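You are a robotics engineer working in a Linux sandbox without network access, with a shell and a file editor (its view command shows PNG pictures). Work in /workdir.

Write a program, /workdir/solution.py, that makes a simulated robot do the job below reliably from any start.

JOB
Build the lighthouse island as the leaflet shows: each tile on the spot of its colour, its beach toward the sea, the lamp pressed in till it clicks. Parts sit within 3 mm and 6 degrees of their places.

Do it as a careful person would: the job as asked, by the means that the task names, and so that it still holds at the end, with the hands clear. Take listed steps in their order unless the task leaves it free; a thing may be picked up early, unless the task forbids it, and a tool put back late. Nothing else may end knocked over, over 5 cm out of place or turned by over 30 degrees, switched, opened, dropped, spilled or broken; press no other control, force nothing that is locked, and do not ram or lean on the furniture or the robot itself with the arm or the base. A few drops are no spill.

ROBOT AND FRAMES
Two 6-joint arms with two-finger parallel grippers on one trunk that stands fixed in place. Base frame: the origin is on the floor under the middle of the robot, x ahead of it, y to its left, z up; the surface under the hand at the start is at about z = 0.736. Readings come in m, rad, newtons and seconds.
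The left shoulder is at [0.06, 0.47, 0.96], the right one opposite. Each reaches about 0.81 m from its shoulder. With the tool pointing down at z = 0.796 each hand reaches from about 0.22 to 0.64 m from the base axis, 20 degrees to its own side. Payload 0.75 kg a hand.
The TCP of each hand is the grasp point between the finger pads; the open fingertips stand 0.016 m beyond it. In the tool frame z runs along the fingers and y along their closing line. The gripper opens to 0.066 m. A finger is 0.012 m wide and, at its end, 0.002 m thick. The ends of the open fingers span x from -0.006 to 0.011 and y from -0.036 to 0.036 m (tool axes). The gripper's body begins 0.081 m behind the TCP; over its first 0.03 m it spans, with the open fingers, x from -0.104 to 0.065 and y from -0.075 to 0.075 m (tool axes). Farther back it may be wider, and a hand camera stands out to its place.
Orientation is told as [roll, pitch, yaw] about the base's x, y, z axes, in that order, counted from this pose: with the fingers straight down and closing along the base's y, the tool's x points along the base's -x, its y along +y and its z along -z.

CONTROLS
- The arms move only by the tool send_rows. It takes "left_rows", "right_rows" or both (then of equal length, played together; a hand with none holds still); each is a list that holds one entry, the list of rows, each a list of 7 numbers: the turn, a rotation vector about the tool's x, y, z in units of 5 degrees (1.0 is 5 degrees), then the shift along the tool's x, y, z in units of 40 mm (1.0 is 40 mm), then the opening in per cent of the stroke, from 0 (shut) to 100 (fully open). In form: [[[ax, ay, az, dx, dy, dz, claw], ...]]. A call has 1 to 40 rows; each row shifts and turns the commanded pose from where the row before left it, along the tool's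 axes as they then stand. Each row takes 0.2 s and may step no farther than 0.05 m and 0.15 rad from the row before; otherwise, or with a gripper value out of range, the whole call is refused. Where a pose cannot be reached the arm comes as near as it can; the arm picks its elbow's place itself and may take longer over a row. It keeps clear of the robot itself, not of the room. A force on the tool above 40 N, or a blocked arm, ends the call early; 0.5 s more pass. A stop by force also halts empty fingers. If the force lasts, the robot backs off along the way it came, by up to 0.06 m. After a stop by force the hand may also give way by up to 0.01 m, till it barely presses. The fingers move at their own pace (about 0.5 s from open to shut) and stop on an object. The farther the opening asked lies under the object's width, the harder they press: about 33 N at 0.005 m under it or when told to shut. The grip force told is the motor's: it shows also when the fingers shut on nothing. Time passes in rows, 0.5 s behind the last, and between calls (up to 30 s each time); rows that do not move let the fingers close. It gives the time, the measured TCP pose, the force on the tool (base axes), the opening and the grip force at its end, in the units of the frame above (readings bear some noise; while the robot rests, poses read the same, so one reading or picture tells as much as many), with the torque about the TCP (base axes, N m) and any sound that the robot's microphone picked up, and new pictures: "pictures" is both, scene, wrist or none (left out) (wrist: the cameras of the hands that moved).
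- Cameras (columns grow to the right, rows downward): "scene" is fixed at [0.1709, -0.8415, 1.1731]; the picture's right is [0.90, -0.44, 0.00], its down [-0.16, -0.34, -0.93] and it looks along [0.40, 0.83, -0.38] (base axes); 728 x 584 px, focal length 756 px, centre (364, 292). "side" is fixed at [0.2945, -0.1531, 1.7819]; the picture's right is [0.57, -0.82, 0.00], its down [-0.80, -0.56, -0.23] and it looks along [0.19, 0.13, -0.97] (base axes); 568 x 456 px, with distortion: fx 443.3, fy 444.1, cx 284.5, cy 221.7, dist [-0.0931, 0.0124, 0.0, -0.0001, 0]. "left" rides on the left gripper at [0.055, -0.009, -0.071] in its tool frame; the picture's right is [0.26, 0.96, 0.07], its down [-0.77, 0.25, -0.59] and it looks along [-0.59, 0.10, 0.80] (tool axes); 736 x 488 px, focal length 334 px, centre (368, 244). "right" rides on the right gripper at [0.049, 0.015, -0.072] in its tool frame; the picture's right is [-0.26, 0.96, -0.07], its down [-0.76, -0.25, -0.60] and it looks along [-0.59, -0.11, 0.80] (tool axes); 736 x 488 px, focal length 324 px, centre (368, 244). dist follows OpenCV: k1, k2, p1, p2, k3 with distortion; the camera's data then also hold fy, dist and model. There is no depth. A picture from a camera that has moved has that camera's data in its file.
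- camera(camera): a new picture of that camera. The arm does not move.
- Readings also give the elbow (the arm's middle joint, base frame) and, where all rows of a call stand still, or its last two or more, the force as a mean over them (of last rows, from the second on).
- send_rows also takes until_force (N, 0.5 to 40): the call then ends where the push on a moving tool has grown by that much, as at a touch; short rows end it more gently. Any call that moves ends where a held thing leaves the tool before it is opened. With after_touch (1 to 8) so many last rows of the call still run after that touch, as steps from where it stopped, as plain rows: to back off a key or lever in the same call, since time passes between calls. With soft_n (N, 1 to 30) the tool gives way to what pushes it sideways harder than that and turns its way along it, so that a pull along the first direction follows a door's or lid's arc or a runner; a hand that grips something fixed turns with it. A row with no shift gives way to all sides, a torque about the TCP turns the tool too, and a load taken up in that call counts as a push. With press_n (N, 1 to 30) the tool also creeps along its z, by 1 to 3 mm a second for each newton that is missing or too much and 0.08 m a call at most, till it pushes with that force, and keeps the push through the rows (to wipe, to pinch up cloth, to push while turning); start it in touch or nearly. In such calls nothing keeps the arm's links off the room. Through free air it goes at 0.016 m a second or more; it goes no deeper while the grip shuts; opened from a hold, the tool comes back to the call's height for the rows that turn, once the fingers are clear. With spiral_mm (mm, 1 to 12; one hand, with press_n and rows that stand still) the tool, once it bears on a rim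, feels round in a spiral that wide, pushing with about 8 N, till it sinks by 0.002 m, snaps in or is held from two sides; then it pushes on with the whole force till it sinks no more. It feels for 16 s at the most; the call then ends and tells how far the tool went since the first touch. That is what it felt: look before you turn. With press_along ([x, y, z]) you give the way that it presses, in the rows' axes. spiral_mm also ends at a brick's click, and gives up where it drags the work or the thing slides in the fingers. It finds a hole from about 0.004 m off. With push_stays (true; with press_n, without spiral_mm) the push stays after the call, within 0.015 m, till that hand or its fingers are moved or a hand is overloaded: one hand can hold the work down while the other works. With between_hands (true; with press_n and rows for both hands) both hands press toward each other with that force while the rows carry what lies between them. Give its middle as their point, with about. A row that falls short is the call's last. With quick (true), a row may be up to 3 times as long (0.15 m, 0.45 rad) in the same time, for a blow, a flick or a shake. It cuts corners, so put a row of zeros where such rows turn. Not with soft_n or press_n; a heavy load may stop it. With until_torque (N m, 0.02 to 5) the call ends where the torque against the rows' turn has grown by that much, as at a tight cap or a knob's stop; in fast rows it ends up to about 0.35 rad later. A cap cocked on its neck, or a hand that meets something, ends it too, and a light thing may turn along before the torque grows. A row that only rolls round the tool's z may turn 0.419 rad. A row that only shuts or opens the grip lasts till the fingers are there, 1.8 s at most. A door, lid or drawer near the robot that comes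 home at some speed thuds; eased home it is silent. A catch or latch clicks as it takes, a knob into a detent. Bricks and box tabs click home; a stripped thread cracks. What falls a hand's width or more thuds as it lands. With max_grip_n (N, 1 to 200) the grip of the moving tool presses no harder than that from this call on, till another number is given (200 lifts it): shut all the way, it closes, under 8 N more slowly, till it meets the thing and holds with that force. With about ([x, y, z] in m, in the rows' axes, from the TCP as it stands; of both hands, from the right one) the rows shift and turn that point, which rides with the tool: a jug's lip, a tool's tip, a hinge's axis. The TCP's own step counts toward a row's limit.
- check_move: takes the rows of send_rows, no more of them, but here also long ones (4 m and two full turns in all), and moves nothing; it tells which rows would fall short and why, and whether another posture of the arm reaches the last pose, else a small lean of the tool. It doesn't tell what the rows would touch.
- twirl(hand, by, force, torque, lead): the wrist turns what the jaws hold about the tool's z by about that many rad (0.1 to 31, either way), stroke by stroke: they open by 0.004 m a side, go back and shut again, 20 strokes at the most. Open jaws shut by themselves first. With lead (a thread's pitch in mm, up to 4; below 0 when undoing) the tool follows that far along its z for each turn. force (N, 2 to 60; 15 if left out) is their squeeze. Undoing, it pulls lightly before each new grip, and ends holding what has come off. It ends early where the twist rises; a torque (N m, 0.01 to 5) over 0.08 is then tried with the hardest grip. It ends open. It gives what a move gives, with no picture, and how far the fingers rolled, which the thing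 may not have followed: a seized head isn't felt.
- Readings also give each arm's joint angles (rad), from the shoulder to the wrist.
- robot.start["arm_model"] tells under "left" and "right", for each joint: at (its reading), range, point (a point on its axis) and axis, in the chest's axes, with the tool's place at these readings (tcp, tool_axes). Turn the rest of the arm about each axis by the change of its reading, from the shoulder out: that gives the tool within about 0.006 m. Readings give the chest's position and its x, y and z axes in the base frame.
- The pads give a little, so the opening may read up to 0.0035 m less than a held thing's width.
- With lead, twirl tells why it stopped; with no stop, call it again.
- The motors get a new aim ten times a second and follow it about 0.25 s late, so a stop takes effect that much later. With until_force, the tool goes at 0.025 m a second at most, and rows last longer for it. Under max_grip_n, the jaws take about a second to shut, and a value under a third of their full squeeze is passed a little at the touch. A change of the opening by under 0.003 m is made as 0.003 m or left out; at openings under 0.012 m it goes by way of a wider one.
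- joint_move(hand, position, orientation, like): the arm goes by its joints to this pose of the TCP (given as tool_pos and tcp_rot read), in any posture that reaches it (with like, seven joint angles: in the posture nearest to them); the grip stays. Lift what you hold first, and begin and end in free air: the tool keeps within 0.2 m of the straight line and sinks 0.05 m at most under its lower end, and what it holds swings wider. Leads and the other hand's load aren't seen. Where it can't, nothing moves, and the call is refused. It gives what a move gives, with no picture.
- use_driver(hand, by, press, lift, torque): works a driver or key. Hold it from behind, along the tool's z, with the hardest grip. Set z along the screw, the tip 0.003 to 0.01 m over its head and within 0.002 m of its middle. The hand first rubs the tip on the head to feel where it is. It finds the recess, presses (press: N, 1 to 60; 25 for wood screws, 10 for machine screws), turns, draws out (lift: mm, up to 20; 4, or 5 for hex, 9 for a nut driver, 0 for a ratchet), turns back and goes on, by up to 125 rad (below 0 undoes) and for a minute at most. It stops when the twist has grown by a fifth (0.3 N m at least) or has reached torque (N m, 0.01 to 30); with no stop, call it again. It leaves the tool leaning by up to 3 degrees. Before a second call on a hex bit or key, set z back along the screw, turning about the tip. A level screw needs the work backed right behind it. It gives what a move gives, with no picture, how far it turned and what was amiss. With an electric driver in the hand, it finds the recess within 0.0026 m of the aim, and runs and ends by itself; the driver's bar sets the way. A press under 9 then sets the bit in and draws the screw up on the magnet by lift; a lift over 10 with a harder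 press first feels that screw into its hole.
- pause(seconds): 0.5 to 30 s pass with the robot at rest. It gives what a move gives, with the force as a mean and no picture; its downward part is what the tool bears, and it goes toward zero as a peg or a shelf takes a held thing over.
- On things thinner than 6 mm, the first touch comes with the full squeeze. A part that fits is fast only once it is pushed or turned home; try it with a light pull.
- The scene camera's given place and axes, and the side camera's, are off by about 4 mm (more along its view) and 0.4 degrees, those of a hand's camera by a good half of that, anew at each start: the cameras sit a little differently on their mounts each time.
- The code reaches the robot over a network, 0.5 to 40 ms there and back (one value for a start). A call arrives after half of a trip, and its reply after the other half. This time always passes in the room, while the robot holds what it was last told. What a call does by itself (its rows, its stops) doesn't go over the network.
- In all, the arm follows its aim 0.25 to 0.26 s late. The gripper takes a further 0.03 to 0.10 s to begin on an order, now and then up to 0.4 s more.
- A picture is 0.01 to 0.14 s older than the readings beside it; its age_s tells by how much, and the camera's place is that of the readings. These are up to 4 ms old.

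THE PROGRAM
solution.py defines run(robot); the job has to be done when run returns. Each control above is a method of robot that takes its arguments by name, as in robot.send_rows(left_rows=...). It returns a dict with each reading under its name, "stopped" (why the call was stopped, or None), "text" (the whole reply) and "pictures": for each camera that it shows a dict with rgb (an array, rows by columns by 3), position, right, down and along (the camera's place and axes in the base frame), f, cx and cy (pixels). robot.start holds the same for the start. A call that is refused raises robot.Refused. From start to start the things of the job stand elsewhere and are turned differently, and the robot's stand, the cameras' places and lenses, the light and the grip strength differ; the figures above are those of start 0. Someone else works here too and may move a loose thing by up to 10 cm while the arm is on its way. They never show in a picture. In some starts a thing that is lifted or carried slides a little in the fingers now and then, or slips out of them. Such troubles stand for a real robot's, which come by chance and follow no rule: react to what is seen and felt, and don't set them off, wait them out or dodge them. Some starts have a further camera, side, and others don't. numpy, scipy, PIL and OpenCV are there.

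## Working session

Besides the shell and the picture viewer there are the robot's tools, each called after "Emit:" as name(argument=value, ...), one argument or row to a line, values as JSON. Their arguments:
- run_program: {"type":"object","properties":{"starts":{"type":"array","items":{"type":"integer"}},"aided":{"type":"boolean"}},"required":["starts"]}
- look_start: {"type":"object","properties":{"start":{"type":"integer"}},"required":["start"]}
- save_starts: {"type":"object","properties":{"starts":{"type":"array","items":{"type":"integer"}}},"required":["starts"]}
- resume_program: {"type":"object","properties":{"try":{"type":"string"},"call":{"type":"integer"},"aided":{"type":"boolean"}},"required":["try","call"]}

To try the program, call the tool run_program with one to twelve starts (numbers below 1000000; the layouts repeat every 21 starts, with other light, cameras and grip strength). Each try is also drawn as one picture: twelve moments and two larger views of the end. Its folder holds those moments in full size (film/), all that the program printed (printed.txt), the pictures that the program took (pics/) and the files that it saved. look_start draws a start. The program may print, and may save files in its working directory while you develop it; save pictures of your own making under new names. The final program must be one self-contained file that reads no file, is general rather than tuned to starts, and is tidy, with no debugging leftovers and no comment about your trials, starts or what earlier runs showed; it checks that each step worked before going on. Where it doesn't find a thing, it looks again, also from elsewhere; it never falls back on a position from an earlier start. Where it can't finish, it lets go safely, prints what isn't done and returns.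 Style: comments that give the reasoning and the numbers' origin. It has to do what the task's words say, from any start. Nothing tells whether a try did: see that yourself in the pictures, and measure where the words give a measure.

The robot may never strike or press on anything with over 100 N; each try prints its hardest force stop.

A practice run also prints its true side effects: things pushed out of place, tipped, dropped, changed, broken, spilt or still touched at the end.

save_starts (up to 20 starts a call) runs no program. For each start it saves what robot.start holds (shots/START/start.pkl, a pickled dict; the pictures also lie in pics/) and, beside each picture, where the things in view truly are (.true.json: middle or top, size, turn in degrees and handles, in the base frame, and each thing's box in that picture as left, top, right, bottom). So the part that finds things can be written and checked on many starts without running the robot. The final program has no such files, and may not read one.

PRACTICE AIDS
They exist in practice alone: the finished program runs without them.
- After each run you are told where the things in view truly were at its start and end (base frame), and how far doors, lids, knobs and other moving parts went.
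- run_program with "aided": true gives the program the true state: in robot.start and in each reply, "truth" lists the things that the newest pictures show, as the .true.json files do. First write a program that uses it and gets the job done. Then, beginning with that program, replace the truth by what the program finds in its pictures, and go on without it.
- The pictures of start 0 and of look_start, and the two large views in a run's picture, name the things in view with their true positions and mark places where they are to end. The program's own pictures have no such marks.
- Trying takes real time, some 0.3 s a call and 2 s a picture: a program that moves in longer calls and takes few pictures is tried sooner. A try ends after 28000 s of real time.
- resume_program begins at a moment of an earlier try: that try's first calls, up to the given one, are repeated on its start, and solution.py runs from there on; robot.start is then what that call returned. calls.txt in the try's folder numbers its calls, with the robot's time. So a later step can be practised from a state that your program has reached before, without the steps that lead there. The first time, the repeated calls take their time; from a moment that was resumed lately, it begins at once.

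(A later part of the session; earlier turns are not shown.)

```bash
cd /workdir && cat src/30*.py src/50*.py
```

```text
# ------------------------------------------------------------------------------ vision

# Brightness, red against green and yellow against blue, all as logarithms: a step between
# two paints then stays the same under any exposure and colour cast.
OPPONENT = np.array([[1 / 3, 1.3, 0.55], [1 / 3, -1.3, 0.55], [1 / 3, 0, -1.1]], 'f4')


def tone(rgb):
    return np.log(np.asarray(rgb, 'f4') + 25) @ OPPONENT  # the 25 tames the grain in shadows


class Shape:
    """A mesh made ready for casting rays at it and for listing its edges."""

    def __init__(self, mesh, scale=1.0):
        points = np.vstack([face for face, _ in mesh])
        keys = [tuple(p) for p in np.round(points * 100 + 0.123).astype(int)]
        triangles, paints, edges, first = [], [], {}, 0
        for face, paint in mesh:
            n = len(face)
            for i in range(n):
                a, b = first + i, first + (i + 1) % n
                edges.setdefault(frozenset((keys[a], keys[b])), [a, b]).append(len(triangles))
            triangles += [(first, first + i, first + i + 1) for i in range(1, n - 1)]
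            paints += [paint] * (n - 2)
            first += n
        paints = np.array(paints)
        self.points = points * MM * scale
        self.triangles = self.points[np.array(triangles)]
        a, b, c = self.triangles.transpose(1, 0, 2)
        area = np.cross(b - a, c - a)
        self.normals = unit(area / MM ** 2)
        self.levels = (self.normals * a).sum(1)
        self.opaque = paints != 'glass'
        self.colours = np.array([PAINT[p] for p in paints])

        self.edges = self.points[np.array([e[:2] for e in edges.values()])]
        self.sides = np.array([(e[2], e[-1]) for e in edges.values()])
        one, other = self.sides.T
        # The two creases of a bevel under 1.5 mm blur into each other, so they are left out.
        breadth = norm(area, axis=1)[self.sides].min(1) / norm(np.diff(self.edges, axis=1), axis=2)[:, 0]
        bend = (self.normals[one] * self.normals[other]).sum(1)
        self.creases = ((one == other) | (paints[one] != paints[other])
                        | (bend < np.where(breadth > 1.5 * MM * scale, 0.8, 0.3)))
        self.middle = (self.points.min(0) + self.points.max(0)) / 2
        self.size = norm(self.points - self.middle, axis=1).max()
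        self.radius = norm(self.points[:, :2], axis=1).max()

    def laid(self, spot, axes):
        """The pose with these axes in which it rests on a spot."""
        return frame(spot - np.r_[axes[:2] @ self.middle, (self.points @ axes[2]).min()], axes)

    def cast(self, eye, rays):
        """For each ray 1 / (share of it that lies before the first hit), and the face hit."""
        nearness, face = np.zeros(len(rays)), np.zeros(len(rays), int)
        towards = self.middle - eye
        close = np.flatnonzero(towards @ towards - (unit(rays) @ towards) ** 2 < self.size ** 2)
        if len(close):
            front = np.flatnonzero(self.opaque & (self.normals @ eye - self.levels > 1e-6))
            cones = inv((self.triangles[front] - eye).transpose(0, 2, 1)).astype('f4')
            a, b, c = (rays[close].astype('f4') @ cones[:, i].T for i in range(3))
            hits = (a + b + c) * (np.minimum(np.minimum(a, b), c) > -1e-3)
            if len(front):
                nearness[close], face[close] = hits.max(1), front[hits.argmax(1)]
        return nearness, face

    def outline(self, eye, gap):
        """Points on the silhouette and the creases, an angle gap apart, and their tangents."""
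        one, other = (self.normals @ eye > self.levels)[self.sides].T
        a, b = self.edges[(one != other) | (self.creases & (one | other))].transpose(1, 0, 2)
        angles = norm(unit(a - eye) - unit(b - eye), axis=1) + 1e-9
        run = np.cumsum(angles)
        stops = np.arange(gap / 2, run[-1], gap)
        i = np.searchsorted(run, stops)
        return a[i] + (b - a)[i] * ((run[i] - stops) / angles[i])[:, None], unit(b - a)[i]


def cast(scene, eye, rays):
    """Nearness and tone of what the rays hit in a list of (shape, pose); else wood."""
    nearest, tones = np.zeros(len(rays)), np.tile(tone(PAINT['wood']), (len(rays), 1))
    for shape, pose in scene:
        nearness, face = shape.cast((eye - pose[:3, 3]) @ pose[:3, :3], rays @ pose[:3, :3])
        hit = nearness > nearest
        light = SIDE_LIGHT + np.outer((shape.normals[face[hit]] @ pose[2, :3]).clip(-0.4, 1), 1 - SIDE_LIGHT)
        nearest[hit], tones[hit] = nearness[hit], tone(np.minimum(shape.colours[face[hit]] * light, 255))
    return nearest, tones


# Model points, the edge's normal in the picture, how many pixels along that normal the edge
# was found, and how well it resembles the expected one (0 to 1).
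Matches = namedtuple('Matches', 'points normals offsets weights')


class Picture:
    """A hand camera's picture.  The arm tells it from where it was taken."""

    def __init__(self, data, joints, opening):
        self.rgb, self.focal = data['rgb'], data['f']
        self.centre = np.array([data['cx'], data['cy']]) - 0.5
        self.joints, self.opening = joints, opening
        self.tones = cv2.GaussianBlur(tone(self.rgb), (0, 0), 0.7)
        self.free = np.ones(self.rgb.shape[:2], np.uint8)  # 0 where the fingers are
        self.pose = np.eye(4)

    @property
    def eye(self):
        return self.pose[:3, 3]

    def project(self, points):
        local = (points - self.eye) @ self.pose[:3, :3]
        return local[..., :2] / np.maximum(local[..., 2:], MM) * self.focal + self.centre

    def rays(self, pixels):
        return np.c_[(pixels - self.centre) / self.focal, np.ones(len(pixels))] @ self.pose[:3, :3].T

    def index(self, points):
        """Rows and columns at which points show, and whether they do."""
        height, width = self.free.shape
        x, y = np.moveaxis(np.rint(self.project(points)).astype(np.int32), -1, 0)
        rows, columns = y.clip(3, height - 4), x.clip(3, width - 4)
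        return rows, columns, (rows == y) & (columns == x) & (self.free[rows, columns] > 0)

    def expect(self, things, others=(), gap=3.0, anywhere=False):
        """The things' visible edge points, with their normals and the steps in tone there."""
        scene, points, tangents = [*things, *others], [], []
        for shape, pose in things:
            local, along = shape.outline((self.eye - pose[:3, 3]) @ pose[:3, :3], gap / self.focal)
            points.append(apply(pose, local))
            tangents.append(along @ pose[:3, :3].T)
        points, tangents = np.vstack(points), np.vstack(tangents)
        shown = self.index(points)[2] | anywhere
        rays = points[shown] - self.eye
        shown[shown] = cast(scene, self.eye, rays - 0.6 * MM * unit(rays))[0] < 1
        points, tangents = points[shown], tangents[shown]
        pixels = self.project(points)
        normals = unit(self.project(points + 0.1 * MM * tangents) - pixels)[:, ::-1] * [1, -1]
        steps = (cast(scene, self.eye, self.rays(pixels + normals))[1]
                 - cast(scene, self.eye, self.rays(pixels - normals))[1])
        return points, normals, steps

    def match(self, things, others, reach, gap=3.0):
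        """Seeks each expected edge within reach pixels, across itself."""
        points, normals, steps = self.expect(things, others, gap)
        if not len(points):
            return Matches(points, normals, np.zeros(0), np.zeros(0))
        stops = np.arange(-reach - 1, reach + 1.01, 0.5)
        line = self.project(points)[:, None] + stops[:, None] * normals[:, None]
        along = (normals[:, ::-1] * [1, -1])[:, None]
        profile = sum(cv2.remap(self.tones, (line + side * along).astype('f4'), None, cv2.INTER_CUBIC,
                                borderMode=cv2.BORDER_REPLICATE) for side in (-1.2, 0, 1.2)) / 3
        slope, stops = (profile[:, 2:] - profile[:, :-2])[:, 1:-1], stops[2:-2]
        strength = norm(slope, axis=2)
        # The stronger the expected step, the more its direction in colour must agree.
        certainty = np.minimum((steps ** 2).sum(1) / 0.05, 2.5)[:, None]
        likeness = np.exp(certainty * ((unit(slope) * unit(steps)[:, None]).sum(2) - 1))
        # Blur is even in plain RGB, not in its logarithm, so the edge is placed by RGB.
        plain = np.exp(profile @ inv(OPPONENT))
        plain = norm(plain[:, 2:] - plain[:, :-2], axis=2)
        a, b, c = plain[:, :-2], plain[:, 1:-1], plain[:, 2:]
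        merit = ((b >= a) & (b > c)) * strength / (strength + 0.25) * likeness
        best = np.arange(len(points)), (merit * np.exp(-(stops / reach) ** 2)).argmax(1)
        found = merit[best] > 0
        offsets = stops[best[1]] + 0.25 * (a - c)[best] / np.minimum((a - 2 * b + c)[best], -1e-6)
        clear = strength[best] ** 3 / (strength[best] ** 3 + 0.045 ** 3)  # grain makes about 0.03
        return Matches(points, normals, offsets * found, likeness[best] * clear * found)

    @cached_property
    def field(self):
        """Per pixel, how its neighbourhood's edges run (2 values) and which tones they part (6)."""
        gx, gy = cv2.Sobel(self.tones, -1, 1, 0) / 8, cv2.Sobel(self.tones, -1, 0, 1) / 8
        xx, xy, yy = (gx * gx).sum(2), (gx * gy).sum(2), (gy * gy).sum(2)
        level = self.free / (xx + yy + 0.05 ** 2)  # all clear edges count alike
        root = np.sqrt(level)[..., None]
        stack = np.dstack([(xx - yy) * level, 2 * xy * level, gx * root, gy * root])
        return cv2.GaussianBlur(stack.astype('f4'), (0, 0), 1.5)

    def scan(self, edges, shifts):
        """Summed agreement of expected edges for each of their shifts, and the share in view."""
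        points, normals, steps = edges
        x, y = normals[:, :1], normals[:, 1:]
        trust = np.minimum((steps ** 2).sum(1) / 0.15, 0.8)[:, None]
        probe = np.c_[(1 - trust) * np.c_[x * x - y * y, 2 * x * y],
                      trust * x * unit(steps), trust * y * unit(steps)].astype('f4')
        sums = []
        for i in range(0, len(shifts), 200):  # in batches, to spare memory
            rows, columns, shown = self.index(points + shifts[i:i + 200, None])
            agreement = np.einsum('spk,pk->sp', self.field[rows, columns], probe) * shown
            sums.append([agreement.sum(1), shown.sum(1)])
        return np.hstack(sums) / max(len(points), 1)

    def colour_gap(self, thing):
        """How far the tones inside a thing's outline lie from its paints."""
        shape, pose = thing
        points = apply(pose, shape.middle) + flat_grid(shape.size, shape.size / 9) @ self.pose[:3, :3].T
        nearness, tones = cast([thing], self.eye, points - self.eye)
        rows, columns, shown = self.index(points)
        gaps = (self.tones[rows, columns] - tones)[shown & (nearness > 0)]
        # Shadows make brightness the weakest witness.
        return norm(gaps * [0.4, 1, 1], axis=1).mean() if len(gaps) else 1.0


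def moved(things, motion):
    return [(shape, motion @ pose) for shape, pose in things]


def slack(side, height, tilt, yaw):
    """How far a pose may be off (mm and degrees), as the weight that holds it back in a fit."""
    return np.diag(np.array([side * MM, side * MM, height * MM, tilt * DEG, tilt * DEG, yaw * DEG]) ** -2.0)


def fit(pictures, things, others, prior, reaches=(6, 4, 2.5, 2), due=0):
    """Moves things as one body onto their edges.

    Returns that motion and the share of their edge points then found within a pixel.  At least
    due points are counted, so that a pose gains nothing by hiding some.
    """
    pivot = apply(things[0][1], things[0][0].middle)
    state, motion, quality = np.zeros(6), np.eye(4), 0.0
    for reach in reaches:
        slopes, offsets, weights = [], [], []
        for picture in pictures:
            found = picture.match(moved(things, motion), others, reach)
            local = (found.points - picture.eye) @ picture.pose[:3, :3]
            pull = np.c_[found.normals, -(found.normals * local[:, :2]).sum(1) / local[:, 2]]
            pull = (pull * picture.focal / local[:, 2:]) @ picture.pose[:3, :3].T
            slopes.append(np.c_[pull, np.cross(found.points - pivot - state[:3], pull)])
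            offsets.append(found.offsets)
            weights.append(found.weights)
        slopes, offsets, weights = np.vstack(slopes), np.hstack(offsets), np.hstack(weights)
        if len(offsets) < 12:
            return motion, 0.0
        change = np.zeros(6)
        for width in (reach, reach / 2, reach / 3, reach / 3):  # stray edges fade out
            trust = 0.5 * weights / (1 + ((offsets - slopes @ change) / width) ** 2) ** 2
            change = np.linalg.solve(slopes.T @ (slopes * trust[:, None]) + prior,
                                     slopes.T @ (trust * offsets) - prior @ state)
        state += change
        motion = about(pivot, turn(state[3:]), state[:3])
        quality = weights @ (abs(offsets - slopes @ change) < 1) / max(len(weights), due)
    return motion, quality


def track(picture, things, others, prior, shifts, turns=()):
    """Like fit, but first tries out shifts, so that no edge is taken for its neighbour, and
    then turns (rotation vectors) if the fit is still poor."""
    pivot = apply(things[0][1], things[0][0].middle)
    due = 0.9 * len(picture.expect(things, others)[0])
    best, best_quality = fit([picture], things, others, prior, due=due)
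    for vector in (np.zeros(3), *turns):
        start = about(pivot, turn(vector))
        edges = picture.expect(moved(things, start), others, gap=5)
        shift = shifts[picture.scan(edges, shifts)[0].argmax()]
        if norm(shift) > 1.5 * MM or vector.any():
            start = frame(shift) @ start
            motion, quality = fit([picture], moved(things, start), others, prior, due=due)
            if quality > best_quality + 0.8 / np.sqrt(due + 1):  # more than a chance lead
                best, best_quality = motion @ start, quality
        if best_quality > 0.5:
            break
    return best, best_quality


def scan(pictures, shape, poses, shifts, count, apart=0.012):
    """The count best places, some way apart, among all shifts of all given poses."""
    scores = []
    for pose in poses:
        total = np.zeros((2, len(shifts)))
        for picture in pictures:
            distance = (apply(pose, shape.middle) - picture.eye) @ picture.pose[:3, 2]
            if distance > 0.04:
                gap = np.clip(shape.size * picture.focal / distance / 7, 2, 30)  # some 100 points
                total += picture.scan(picture.expect([(shape, pose)], gap=gap, anywhere=True), shifts)
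        scores.append(total[0] / (total[1] + 0.3))  # a thing barely in view can't score high
    scores = np.array(scores)
    places = np.array([apply(pose, shape.middle) + shifts for pose in poses])
    best = []
    for _ in range(count):
        i, j = np.unravel_index(scores.argmax(), scores.shape)
        best.append(frame(shifts[j]) @ poses[i])
        scores[norm(places - places[i, j], axis=2) < apart] = -1
    return best


def likeness(pictures, thing, others):
    """Edges and colours in one score: 0.3 to 0.8 for the part itself, less for anything else."""
    (shape, pose), total, seen = thing, 0.0, 0.0
    for picture in pictures:
        share = picture.index(apply(pose, shape.points))[2].mean()
        if share > 0.3:  # the arm errs differently in each view, so each gets a fit of its own
            motion, quality = fit([picture], [thing], others, slack(1, 1, 0.3, 1), (3, 2))
            total += share * (quality - 0.5 * picture.colour_gap((shape, motion @ pose)))
            seen += share
    return total / (seen + 0.15)


# ------------------------------------------------------- finding the board and the trays

TABLE = 0.736  # as told, to a centimetre: good enough to aim the first looks
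TRAY_FLOOR, TRAY_RIM = 5 * MM, 20 * MM
GOOD_BOARD = 0.42  # a true fit finds 0.5 to 0.8 of the board's edges, a false one under 0.3


def leaning(azimuth, tilt):
    """The axes of a tool that faces an azimuth and whose fingers are tilted up that way."""
    return rz(azimuth) @ ry(-tilt) @ DOWN


def viewpoint(arm, point, distance, azimuth, tilt):
    """A tool pose that shows a point 17 degrees off the fingers' way, where they hide nothing."""
    axes = leaning(azimuth, tilt)
    sight = ry(-17 * DEG) @ UP
    return frame(point - axes @ (distance * sight + arm.mount[:3, 3]), axes)


def telling_views(arm, point):
    """Six views of a point from postures as unlike each other as can be."""
    outward, views = bearing(point - arm.shoulder), []
    for azimuth, tilt, distance in product(range(-150, 151, 30), range(-10, 41, 10), (0.21, 0.3)):
        tool = viewpoint(arm, point, distance, outward + azimuth * DEG, tilt * DEG)
        x, _, z = apply(tool, hand_points(STROKE)).T
        # The hand stays over the parts, short of the leaflet, and off the robot's trunk.
        if arm.strain(tool) < 0.7 and z.min() > point[2] + 0.1 and 0.2 < x.min() < x.max() < point[0] + 0.12:
            views.append(tool)
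    weights = np.array([2, 2, 2, 1, 1, 0.7])  # the big joints move the camera most
    postures = np.array([arm.joints_for(tool) for tool in views]) * weights
    gaps, chosen = norm(postures - arm.joints * weights, axis=1), []
    for _ in range(6):
        chosen.append(gaps.argmax())
        gaps = np.minimum(gaps, norm(postures - postures[chosen[-1]], axis=1))
    return [views[i] for i in sorted(chosen, key=lambda i: postures[i, 5])]


def views_round(arm, centre, twist):
    """Four views that between them show 0.2 m all round a point on the table."""
    views = []
    for azimuth, back in ((75, 0.09), (0, -0.03), (-75, 0.09), (0, 0.16)):
        azimuth = azimuth * DEG * arm.sign + twist
        at = centre - back * heading(azimuth) + 0.17 * UP
        at[0] = np.clip(at[0], 0.3, 0.56)  # between the robot's trunk and the leaflet
        away = (at - arm.shoulder) * (1, 1, 0)
        views.append(frame(at - unit(away) * max(norm(away) - 0.53, 0), leaning(azimuth, 0)))
    return views


def find_board(picture, table=TABLE):
    """The board's pose in one picture, at nominal scale and up to a half turn; or None."""
    step, half = 2.5 * MM, 56
    plane = flat_grid(0.45, step) + (0.45, 0, table + SEA_TOP * MM)
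    rows, columns, shown = picture.index(plane)
    tones = picture.tones[rows, columns]
    blue = (tones[:, 1] < -0.25) & (tones[:, 2] < -0.1)  # the sea has about -0.8 and -0.5
    side = int(np.sqrt(len(plane)))
    top_view = (np.where(blue, 1, -1) * shown).reshape(side, side).astype('f4')
    centres = np.array([np.zeros(3)] + [PITCH * heading(a) for a in CELL_ANGLES])
    guesses = []
    for yaw in np.arange(0, 180, 4) * DEG:
        for zoom in (0.88, 0.96, 1.04, 1.12):
            local = flat_grid(half * step, step) @ rz(yaw) / zoom / MM
            pattern = np.where((abs(local[:, :2]) < SEA_HALF).all(1), 1.0, -1.0)
            pattern[norm(local[:, None] - centres, axis=2).min(1) < 15] = -3  # the spots
            scores = cv2.matchTemplate(top_view, (pattern + 1).reshape(2 * half + 1, -1).astype('f4'),
                                       cv2.TM_CCORR)
            _, score, _, (column, row) = cv2.minMaxLoc(scores)
            at = plane[(row + half) * side + column + half]
            guesses.append((score, picture.eye + (at - picture.eye) / zoom - SEA_TOP * MM * UP, yaw))
    shape = Shape(board_mesh(['white'] * 6))
    best, best_quality = None, GOOD_BOARD
    for _, at, yaw in sorted(guesses, key=lambda guess: -guess[0])[:4]:
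        pose = frame(at, rz(yaw))
        motion, quality = fit([picture], [(shape, pose)], [], slack(20, 20, 5, 5), (12, 9, 7, 5, 3, 2))
        if quality > best_quality:
            best, best_quality = motion @ pose, quality
        if quality > 1.25 * GOOD_BOARD:
            break
    return best


def read_spots(pictures, board, scale):
    """Names the colours of the six outer spots."""
    places = apply(board, np.array([PITCH * heading(a) + SEA_TOP * UP for a in CELL_ANGLES]) * MM * scale)
    total, count = np.zeros((6, 3)), np.zeros((6, 1))
    for picture in pictures:
        rows, columns, shown = picture.index(places[:, None] + flat_grid(6 * MM, 3 * MM))
        total += (picture.tones[rows, columns] * shown[..., None]).sum(1)
        count += shown.sum(1, keepdims=True)
    seen, known = total / np.maximum(count, 1), tone([PAINT[name] for name in SHORE])
    gaps = (seen - seen.mean(0))[:, None] - (known - known.mean(0))  # without the colour cast
    return [SHORE[i] for i in linear_sum_assignment((gaps ** 2).sum(2))[1]]


def camera_shift(arm, pictures):
    """How far the camera sits from its stated place, judged by the open fingertips."""
    views = []
    for picture in pictures:
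        view = copy(picture)
        view.pose, view.free = arm.bracket, np.zeros_like(picture.free)
        for side in (1, -1):  # 70 pixels round a tip take in just its plain, wedge-shaped end
            x, y = view.project(np.array([4 * MM, side * picture.opening / 2, 15 * MM]))
            cv2.circle(view.free, (int(x), int(y)), 70, 1, -1)
        views.append(view)
    fingers = Shape(finger_mesh(pictures[0].opening))
    fingers.creases[:] = False  # black on black: only the silhouette shows
    return -fit(views, [(fingers, np.eye(4))], [], slack(3, 3, 1e-3, 1e-3), (22, 15, 10, 6, 3, 2))[0][:3, 3]


def calibrate(arm, sightings, board, scale, first):
    """Finds the arm's errors that make all (picture, board's pose from the camera) agree.

    The first arm also settles where the board lies; the second arm's shoulder is placed to
    suit, so that both work in one frame.  Returns the board's pose and the kit's scale.
    """
    pictures = [picture for picture, _ in sightings]
    marks = flat_grid(0.06, 0.06)
    # Unknowns: the arm's 15 errors, the board's shift and yaw, the scale.  Their spreads follow
    # the task's figures: joints some degrees, camera some mm, sizes some percent.
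    shoulder, place = (1e-5, 0.1) if first else (0.02, 1e-5)
    spread = np.array([0.02] * 3 + [0.06] * 3 + [0.4 * MM] * 3 + [0.2 * DEG] * 3 + [shoulder] * 3
                      + [place] * 4 + [0.1 if first else 0.002])
    usual = np.r_[np.zeros(6), camera_shift(arm, pictures), np.zeros(10), scale]

    def unpack(x):
        values = usual + spread * x
        arm.correct(values[:15])
        return frame(values[15:18]) @ board @ frame(axes=rz(values[18])), values[19]

    def misfits(x):
        pose, size = unpack(x)
        gaps = [apply(arm.situate(picture).pose, apply(seen, marks) * size) - apply(pose, marks * size)
                for picture, seen in sightings]
        return np.r_[np.ravel(gaps) / MM, x]

    solution = least_squares(misfits, np.zeros(20), loss='soft_l1', f_scale=1.5)
    if np.percentile(abs(misfits(solution.x)[:-20]), 80) > 2:  # they agree to some tenths of a mm
        raise Setback('the %s hand\'s views of the board disagree' % arm.side)
    return unpack(solution.x)


def find_tray(pictures, inside, board):
    """The pose and half size of the square of straight edges round the given points."""
    step, sizes = 2 * MM, np.arange(125, 158)  # a tray is 0.28 m wide, give or take a tenth
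    middle = np.r_[(inside.min(0) + inside.max(0))[:2] / 2, board[1][2, 3]]
    across, along = np.arange(-0.26, 0.26, step), np.linspace(-0.11, 0.11, 45)
    low = np.arange(len(across) - sizes[-1])[:, None]
    best = (-1, None, None)
    for yaw in np.arange(-45, 45, 1.0) * DEG:
        pairs = []
        for out, way in (rz(yaw).T[[0, 1]], rz(yaw).T[[1, 0]]):
            points = middle + (TRAY_RIM - 3 * MM) * UP + across[:, None, None] * out + along[:, None] * way
            beside = (abs(apply(inv(board[1]), points)) > board[0].points.max(0) + 8 * MM).any(2)
            strength, seen = 0, 25  # a line barely in view can't score high
            for picture in pictures:
                x, y = np.moveaxis(unit(picture.project(points + MM * way) - picture.project(points)), -1, 0)
                rows, columns, shown = picture.index(points)
                field = picture.field[rows, columns, :2] * (shown & beside)[..., None]
                strength = strength + (field[..., 0] * (y * y - x * x) - field[..., 1] * 2 * x * y).sum(1)
                seen = seen + shown.sum(1)
            profile = np.convolve(strength / seen, np.ones(5) / 5, 'same')  # a rim is 10 mm wide
            profile = np.sqrt(profile.clip(0))  # four fair rims beat one strong edge
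            spots = (inside - middle) @ out
            pairs.append((profile[low] + profile[low + sizes])
                         * (across[low] < spots.min()) * (across[low + sizes] > spots.max()))
        totals = np.max(pairs, 1).sum(0)
        if totals.max() > best[0]:
            half = sizes[totals.argmax()] * step / 2
            corner = across[np.argmax(pairs, 1)[:, totals.argmax()]]
            best = (totals.max(), frame(middle + rz(yaw)[:, :2] @ (corner + half), rz(yaw)), half)
    return best[1:]
```

```bash
cd /workdir && cat src/60*.py
```

```text
# ------------------------------------------------------------ what is where on the table

TRUNK = 0.172  # no point of a hand is let nearer to the robot than this x
SEEN = 0.22  # the likeness from which on a part counts as found
STILL_THERE = 0.33  # of a part's edges 0.4 to 0.8 show; where it is not, up to 0.2 seem to
FAINT = 0.25  # the same in the deep shadow between the fingers, or for yellow on brass
TILTS = np.r_[0:71:5, 90:121:15] * DEG  # of the hand against a part's axis
STEEP = 42 * DEG  # tilts beyond this are a last resort, as for a part that has fallen over

# The tool's pose in the part's frame, the part's width there, by how much the part is spun
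# against its seat, and where it is first to be set down for a new grip (or None).
Plan = namedtuple('Plan', 'cost grasp width spin stopover')


def grasp_at(point, azimuth, tilt):
    """The tool's pose with the fingertips' ends at a point on an upright line.  However the
    hand is tilted, that line crosses the pads' middle, 3 to 6 mm from their ends."""
    on_pad = np.array([3.8 + 6 * np.sin(tilt), 0, 15.8 - max(3 - 6 * np.cos(tilt), 0)])
    return frame(point, leaning(azimuth, tilt)) @ frame(-MM * on_pad)


class Relief:
    """A map of heights, for judging how near a hand comes to things."""

    STEP, CORNER, SIZE, LAYERS = 2 * MM, np.array([0.0, -0.8]), (800, 500), 8

    def __init__(self, table, trays, things):
        self.heights = np.full(self.SIZE, table, 'f4')
        square = np.array([(1, 1, 0), (1, -1, 0), (-1, -1, 0), (-1, 1, 0)])
        for pose, half in trays:
            # Other things stand beside the trays, the highest being a box.
            self.draw(apply(pose, square * 0.3 + (0, np.sign(pose[1, 3]) * (half + 0.325), 0)), table + 0.12)
            self.draw(apply(pose, square * (half + 4 * MM)), table + TRAY_RIM)
            self.draw(apply(pose, square * (half - 5 * MM)), table + TRAY_FLOOR)
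        ground = self.heights.copy()
        triangles = np.vstack([apply(pose, shape.triangles) for shape, pose in things])
        for triangle in triangles[triangles[..., 2].max(1).argsort()]:
            self.draw(triangle, triangle[:, 2].max())
        self.heights = np.maximum(self.heights, ground)
        self.layers = np.dstack([
            cv2.dilate(self.heights, cv2.getStructuringElement(cv2.MORPH_ELLIPSE, (2 * n + 1,) * 2))
            for n in range(self.LAYERS)])

    def cells(self, points):
        return np.rint((points[..., :2] - self.CORNER) / self.STEP).astype(np.int32)

    def draw(self, corners, height):
        cv2.fillConvexPoly(self.heights, self.cells(corners), float(height))

    def around(self, points):
        """The greatest heights within 0, 2, ... 14 mm of each point."""
        x, y = np.moveaxis(self.cells(points), -1, 0)
        return self.layers[y.clip(0, self.SIZE[0] - 1), x.clip(0, self.SIZE[1] - 1)]

    def gap(self, points):
        """How far the points are from anything beside them, up to 16 mm; 0 if one is inside."""
        return (self.around(points) < points[..., 2:]).sum(-1).min() * self.STEP


class Bench:
    """All that has been found out about the table, the board and the parts."""

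    def __init__(self, board, scale, spots):
        self.board, self.table, self.mm, self.spots = board, board[2, 3], scale * MM, spots
        self.shapes = {name: Shape(kind.mesh, scale) for name, kind in KINDS.items()}
        self.shapes['board'] = Shape(board_mesh(spots), scale)
        self.trays = []
        self.loose = {}  # poses of the parts that lie about
        self.built = {'board': np.eye(4)}  # poses on the board
        self.board_lost = False

    def pose(self, name):
        return self.board @ self.built[name] if name in self.built else self.loose[name]

    def things(self, names):
        return [(self.shapes[name], self.pose(name)) for name in names]

    def all_but(self, *names):
        return self.things(name for name in (*self.built, *self.loose) if name not in names)

    def relief(self, *without):
        return Relief(self.table, self.trays, self.all_but(*without))

    def seat(self, name):
        if name in SHORE:
            outward = CELL_ANGLES[self.spots.index(name)]
            return self.board @ frame((PITCH * heading(outward) + SEA_TOP * UP) * self.mm, rz(outward + np.pi / 2))
        return self.pose(KINDS[name].base) @ frame(np.array(KINDS[name].seat) * self.mm)

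    def add(self, name, off):
        """Notes a part as built, with its pose against its seat."""
        self.built[name] = inv(self.board) @ self.seat(name) @ off
        del self.loose[name]

    # -- seeing

    def level_board(self):
        return frame((*self.board[:2, 3], self.table), rz(yaw_of(self.board)))

    def see_island(self, picture, others=()):
        """Fits the board with all that is built.  It may lean a little, as the arm errs."""
        self.board = self.level_board()
        island = self.things(self.built)
        motion, quality = track(picture, island, others, slack(4, 2, 0.3, 2), flat_grid(12 * MM, MM))

        def support(shift):
            found = picture.match(moved(island, frame(shift) @ motion), others, 2, 5)
            return found.weights @ (abs(found.offsets) < 1.3)

        # The honeycomb repeats, so a board that was moved by a whole cell still fits in part.
        cells = [PITCH * self.mm * heading(a) for a in CELL_ANGLES + yaw_of(motion @ self.board)]
        self.board_lost = quality < GOOD_BOARD or max(map(support, cells)) > support(0 * UP)
        if not self.board_lost:
            self.board = motion @ self.board
        return not self.board_lost

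    def find_island(self, pictures):
        """Seeks the board up to 0.2 m and 30 degrees from where it was."""
        known = self.board
        poses = [spun(known, angle * DEG) for angle in range(-30, 31, 3)]
        for self.board in scan(pictures, self.shapes['board'], poses, flat_grid(0.2, 3 * MM), 4):
            if any([self.see_island(picture) for picture in pictures]):
                self.board_lost = False
                return
        self.board = known

    def off_axis(self, picture, name, pose):
        """How far a part of the tower is beside the axis that board and tiles alone give."""
        ground = [other for other in self.built if other not in TOWER]
        level = self.level_board()
        motion, _ = fit([picture], moved(self.things(ground), level @ inv(self.board)),
                        [*self.all_but(name, *ground), (self.shapes[name], pose)], slack(4, 2, 0.3, 2))
        return level[:3, :2] @ apply(inv(motion @ level), pose[:3, 3])[:2]

    def see_part(self, picture, name, prior):
        """Fits a loose part near where it was; tells whether it is still there."""
        enough = FAINT if name == 'lamp' else STILL_THERE
        if tilt_of(self.loose[name]) > 3 * DEG:  # no level ground vouches for its height and tilt
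            prior = np.minimum(prior, slack(2, 2, 4, 4))
        motion, quality = track(picture, self.things([name]), self.all_but(name), prior, flat_grid(10 * MM, MM))
        if quality > enough:
            self.loose[name] = motion @ self.loose[name]
        return quality > enough

    def standing(self, pictures, name, centre, shifts):
        """The likeliest upright poses of a part."""
        shape = self.shapes[name]
        # A shore tile is first sought by its six sides, then turned all the way round.
        yaws = range(0, 60 if name in SHORE else KINDS[name].period or 1, 15)
        for pose in scan(pictures, shape, [frame(centre, rz(yaw * DEG)) for yaw in yaws], shifts, 5):
            if name in SHORE:
                pose, = scan(pictures, shape, [spun(pose, yaw * DEG) for yaw in range(0, 360, 12)],
                             flat_grid(8 * MM, 2 * MM), 1)
            yield pose

    def lying(self, pictures, name, centre, shifts):
        """The likeliest poses of a part on its side, each one both ways round."""
        shape = self.shapes[name]
        poses = [shape.laid(centre, rz(yaw * DEG) @ ry(90 * DEG) @ rz(roll * DEG))
                 for roll in range(0, KINDS[name].period or 1, 90) for yaw in range(0, 360, 15)]
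        for pose in scan(pictures, shape, poses, shifts, 5):
            yield pose
            yield about(apply(pose, shape.middle), rz(np.pi)) @ pose

    def find_parts(self, pictures, names, centre, enough):
        """Seeks parts within 0.2 m of a point.  Returns the names of those not found.

        At first they stand in their tray.  One that has got lost since may be on anything, and
        may lean or, unless it is a flat tile, have fallen over.
        """
        lost, shifts = names[0] in self.loose, flat_grid(0.2, 3 * MM)
        shifts[:, 2] = self.relief(*self.loose).around(centre + shifts)[:, 0] - centre[2] if lost else TRAY_FLOOR
        others, found = self.all_but(*names), []
        for name in names:
            shape, poses = self.shapes[name], list(self.standing(pictures, name, centre, shifts))
            guesses = [(pose, slack(5, 1, 0.3, 10), 0) for pose in poses]
            if lost:  # a freer fit scores more by chance, hence its handicap
                poses += [] if KINDS[name].base == 'board' else self.lying(pictures, name, centre, shifts)
                guesses += [(pose, slack(5, 5, 15, 15), 0.06) for pose in poses]
            for pose, prior, handicap in guesses:
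                pose = fit(pictures, [(shape, pose)], others, prior, (6, 5, 3, 2))[0] @ pose
                found.append((likeness(pictures, (shape, pose), others) - handicap, name, pose))
        missing, taken = list(names), [apply(pose, shape.middle) for shape, pose in others]
        for score, name, pose in sorted(found, key=lambda candidate: -candidate[0]):
            middle = apply(pose, self.shapes[name].middle)
            if score > enough and name in missing and norm((taken - middle) * (1, 1, 0.5), axis=1).min() > 15 * MM:
                self.loose[name] = pose
                missing.remove(name)
                taken.append(middle)
        return missing

    # -- planning

    def awkwardness(self, arm, tool, hand, relief):
        """About 0 for an easy pose with room round the hand, 1 for a poor one, or infinite."""
        strain, points = arm.strain(tool), apply(tool, hand)
        if strain == np.inf or points[:, 0].min() < TRUNK or points[:, 2].min() < self.table:
            return np.inf
        gap = relief.gap(points + MM * UP)
        return strain + arm.strain(raised(tool, 0.07)) + (4 * np.exp(-gap / (3 * MM)) if gap else 30)

    def grasp_costs(self, arm, name, pose, relief):
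        """The awkwardness of each grasp of a part at a pose, by azimuth and tilt."""
        kind, costs = KINDS[name], []
        for azimuth, width in kind.widths.items():
            hand = hand_points(min(width * self.mm + SPARE, STROKE))
            costs.append([self.awkwardness(arm, pose @ grasp_at(np.array(kind.nip) * self.mm, azimuth * DEG, tilt),
                                           hand, relief) for tilt in TILTS])
        # Under a broad part held upright, the hand's camera would see nothing of the tower.
        best_tilt = 25 * DEG if name in TOWER and name != 'lamp' else 10 * DEG
        return np.array(costs) + (TILTS - best_tilt) ** 2 + 3 * (TILTS > STEEP)

    def join(self, name, start_costs, end_costs):
        """The best grasp that serves at both ends of a carry."""
        kind = KINDS[name]
        azimuths = np.array(list(kind.widths))
        spins = azimuths - azimuths[:, None]
        totals = start_costs[:, None] + end_costs
        totals[spins % (kind.period or 1) != 0] = np.inf
        i, j, k = np.unravel_index(totals.argmin(), totals.shape)
        return Plan(totals.min(), grasp_at(np.array(kind.nip) * self.mm, azimuths[i] * DEG, TILTS[k]),
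                    kind.widths[azimuths[i]] * self.mm, spins[i, j] * DEG, None)

    def free_spot(self, arm, relief):
        """A level place in easy reach, with room for a part and the fingers."""
        spots = flat_grid(0.15, 0.01) + (0.4, 0.28 * arm.sign, 0)
        heights = relief.around(spots[:, None] + flat_grid(0.036, 0.012))
        spots[:, 2] = heights.min((1, 2))
        uneven = np.ptp(heights, axis=(1, 2)) > MM
        return spots[(uneven + norm(spots[:, :2] - (0.44, 0.26 * arm.sign), axis=1)).argmin()]

    def resting_place(self, arm, name, held):
        """Where and how a part can be stood just as it is held."""
        relief, hand = self.relief(name), hand_points(arm.opening + SPARE)
        spot = self.free_spot(arm, relief)
        return min((frame(spot, rz(yaw * DEG)) for yaw in range(0, 360, 15)),
                   key=lambda pose: self.awkwardness(arm, pose @ inv(held), hand, relief))

    def plan(self, arm, name, stopovers=True):
        """How to bring a part to its seat.  Far out the hand must lean, and then it can't
        turn much: such a part is set down nearer by, partly turned, and gripped anew."""
        relief = self.relief(name)
        start, end = (self.grasp_costs(arm, name, pose, relief) for pose in (self.loose[name], self.seat(name)))
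        best, detour = self.join(name, start, end), 1.0
        if stopovers and best.cost > start.min() + end.min() + detour:
            spot = self.free_spot(arm, relief)
            ways = [rz(yaw * DEG) for yaw in range(0, KINDS[name].period or 1, 30)]
            if tilt_of(self.loose[name]) > 60 * DEG:  # to be stood up, it must lie the right way
                ways += [rz(yaw * DEG) @ self.loose[name][:3, :3] for yaw in range(0, 360, 45)]
            for stopover in (self.shapes[name].laid(spot, axes) for axes in ways):
                there = self.grasp_costs(arm, name, stopover, relief)
                first = self.join(name, start, there)
                cost = first.cost + self.join(name, there, end).cost + detour
                if cost < best.cost:
                    best = first._replace(cost=cost, stopover=stopover)
        return best

    def best_pull(self):
        """The shift that brings the board near the robot without running it into a tray."""
        corners = np.array(SEA_HALF + (0,)) * self.mm * [(1, 1, 0), (1, -1, 0), (-1, -1, 0), (-1, 1, 0)]
        outline = apply(self.board, np.linspace(corners, np.roll(corners, 1, 0), 40).reshape(-1, 3))

        def rub(shift):
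            points = outline + np.linspace(0, 1, 25)[:, None, None] * shift
            return max(half + 8 * MM - abs(apply(inv(pose), points)[..., :2]).max(2).min()
                       for pose, half in self.trays)

        # The table begins at x = 0.17.  The left hand has the outer cells to reach, the right
        # hand only the middle, so a little to the left is best.
        furthest, at_first = min(0.19 - outline[:, 0].min(), 0), max(rub(np.zeros(3)), 0)
        shifts = [np.array([x, y, 0]) for x in np.linspace(furthest, 0, 15) for y in np.arange(-30, 31) * 4 * MM]
        return min(shifts, key=lambda shift: shift[0] + 0.5 * abs(self.board[1, 3] + shift[1] - 0.03)
                   + 8 * max(rub(shift) - at_first, 0))

    def rib_grasp(self, arm, shift):
        """A pinch on a rib ahead of the board's middle, behind which the board trails straight."""
        relief, hand, choices = self.relief(), hand_points(SPARE + 3 * MM), [(np.inf, None)]
        empty = Relief(self.table, self.trays, self.things(self.loose))
        for cell, side, along in product(CELL_ANGLES, CELL_ANGLES, (-7, 0, 7)):
            point = (PITCH * heading(cell) + rz(side) @ (PITCH / 2, along, 0)) * self.mm
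            askew = norm(shortest_turn(self.board[:3, :3] @ point, shift))
            for facing, tilt in product((-1, 1), TILTS[TILTS < STEEP] if askew < 20 * DEG else ()):
                grasp = grasp_at(point + (SEA_TOP + 1.5) * self.mm * UP, side + facing * np.pi / 2, tilt)
                cost = (self.awkwardness(arm, raised(self.board @ grasp, 8 * MM), hand, relief)
                        + self.awkwardness(arm, frame(shift) @ self.board @ grasp, hand, empty))
                choices.append((cost + 5 * askew + tilt ** 2 - 5 * norm(point), grasp))
        return min(choices, key=lambda choice: choice[0])
```

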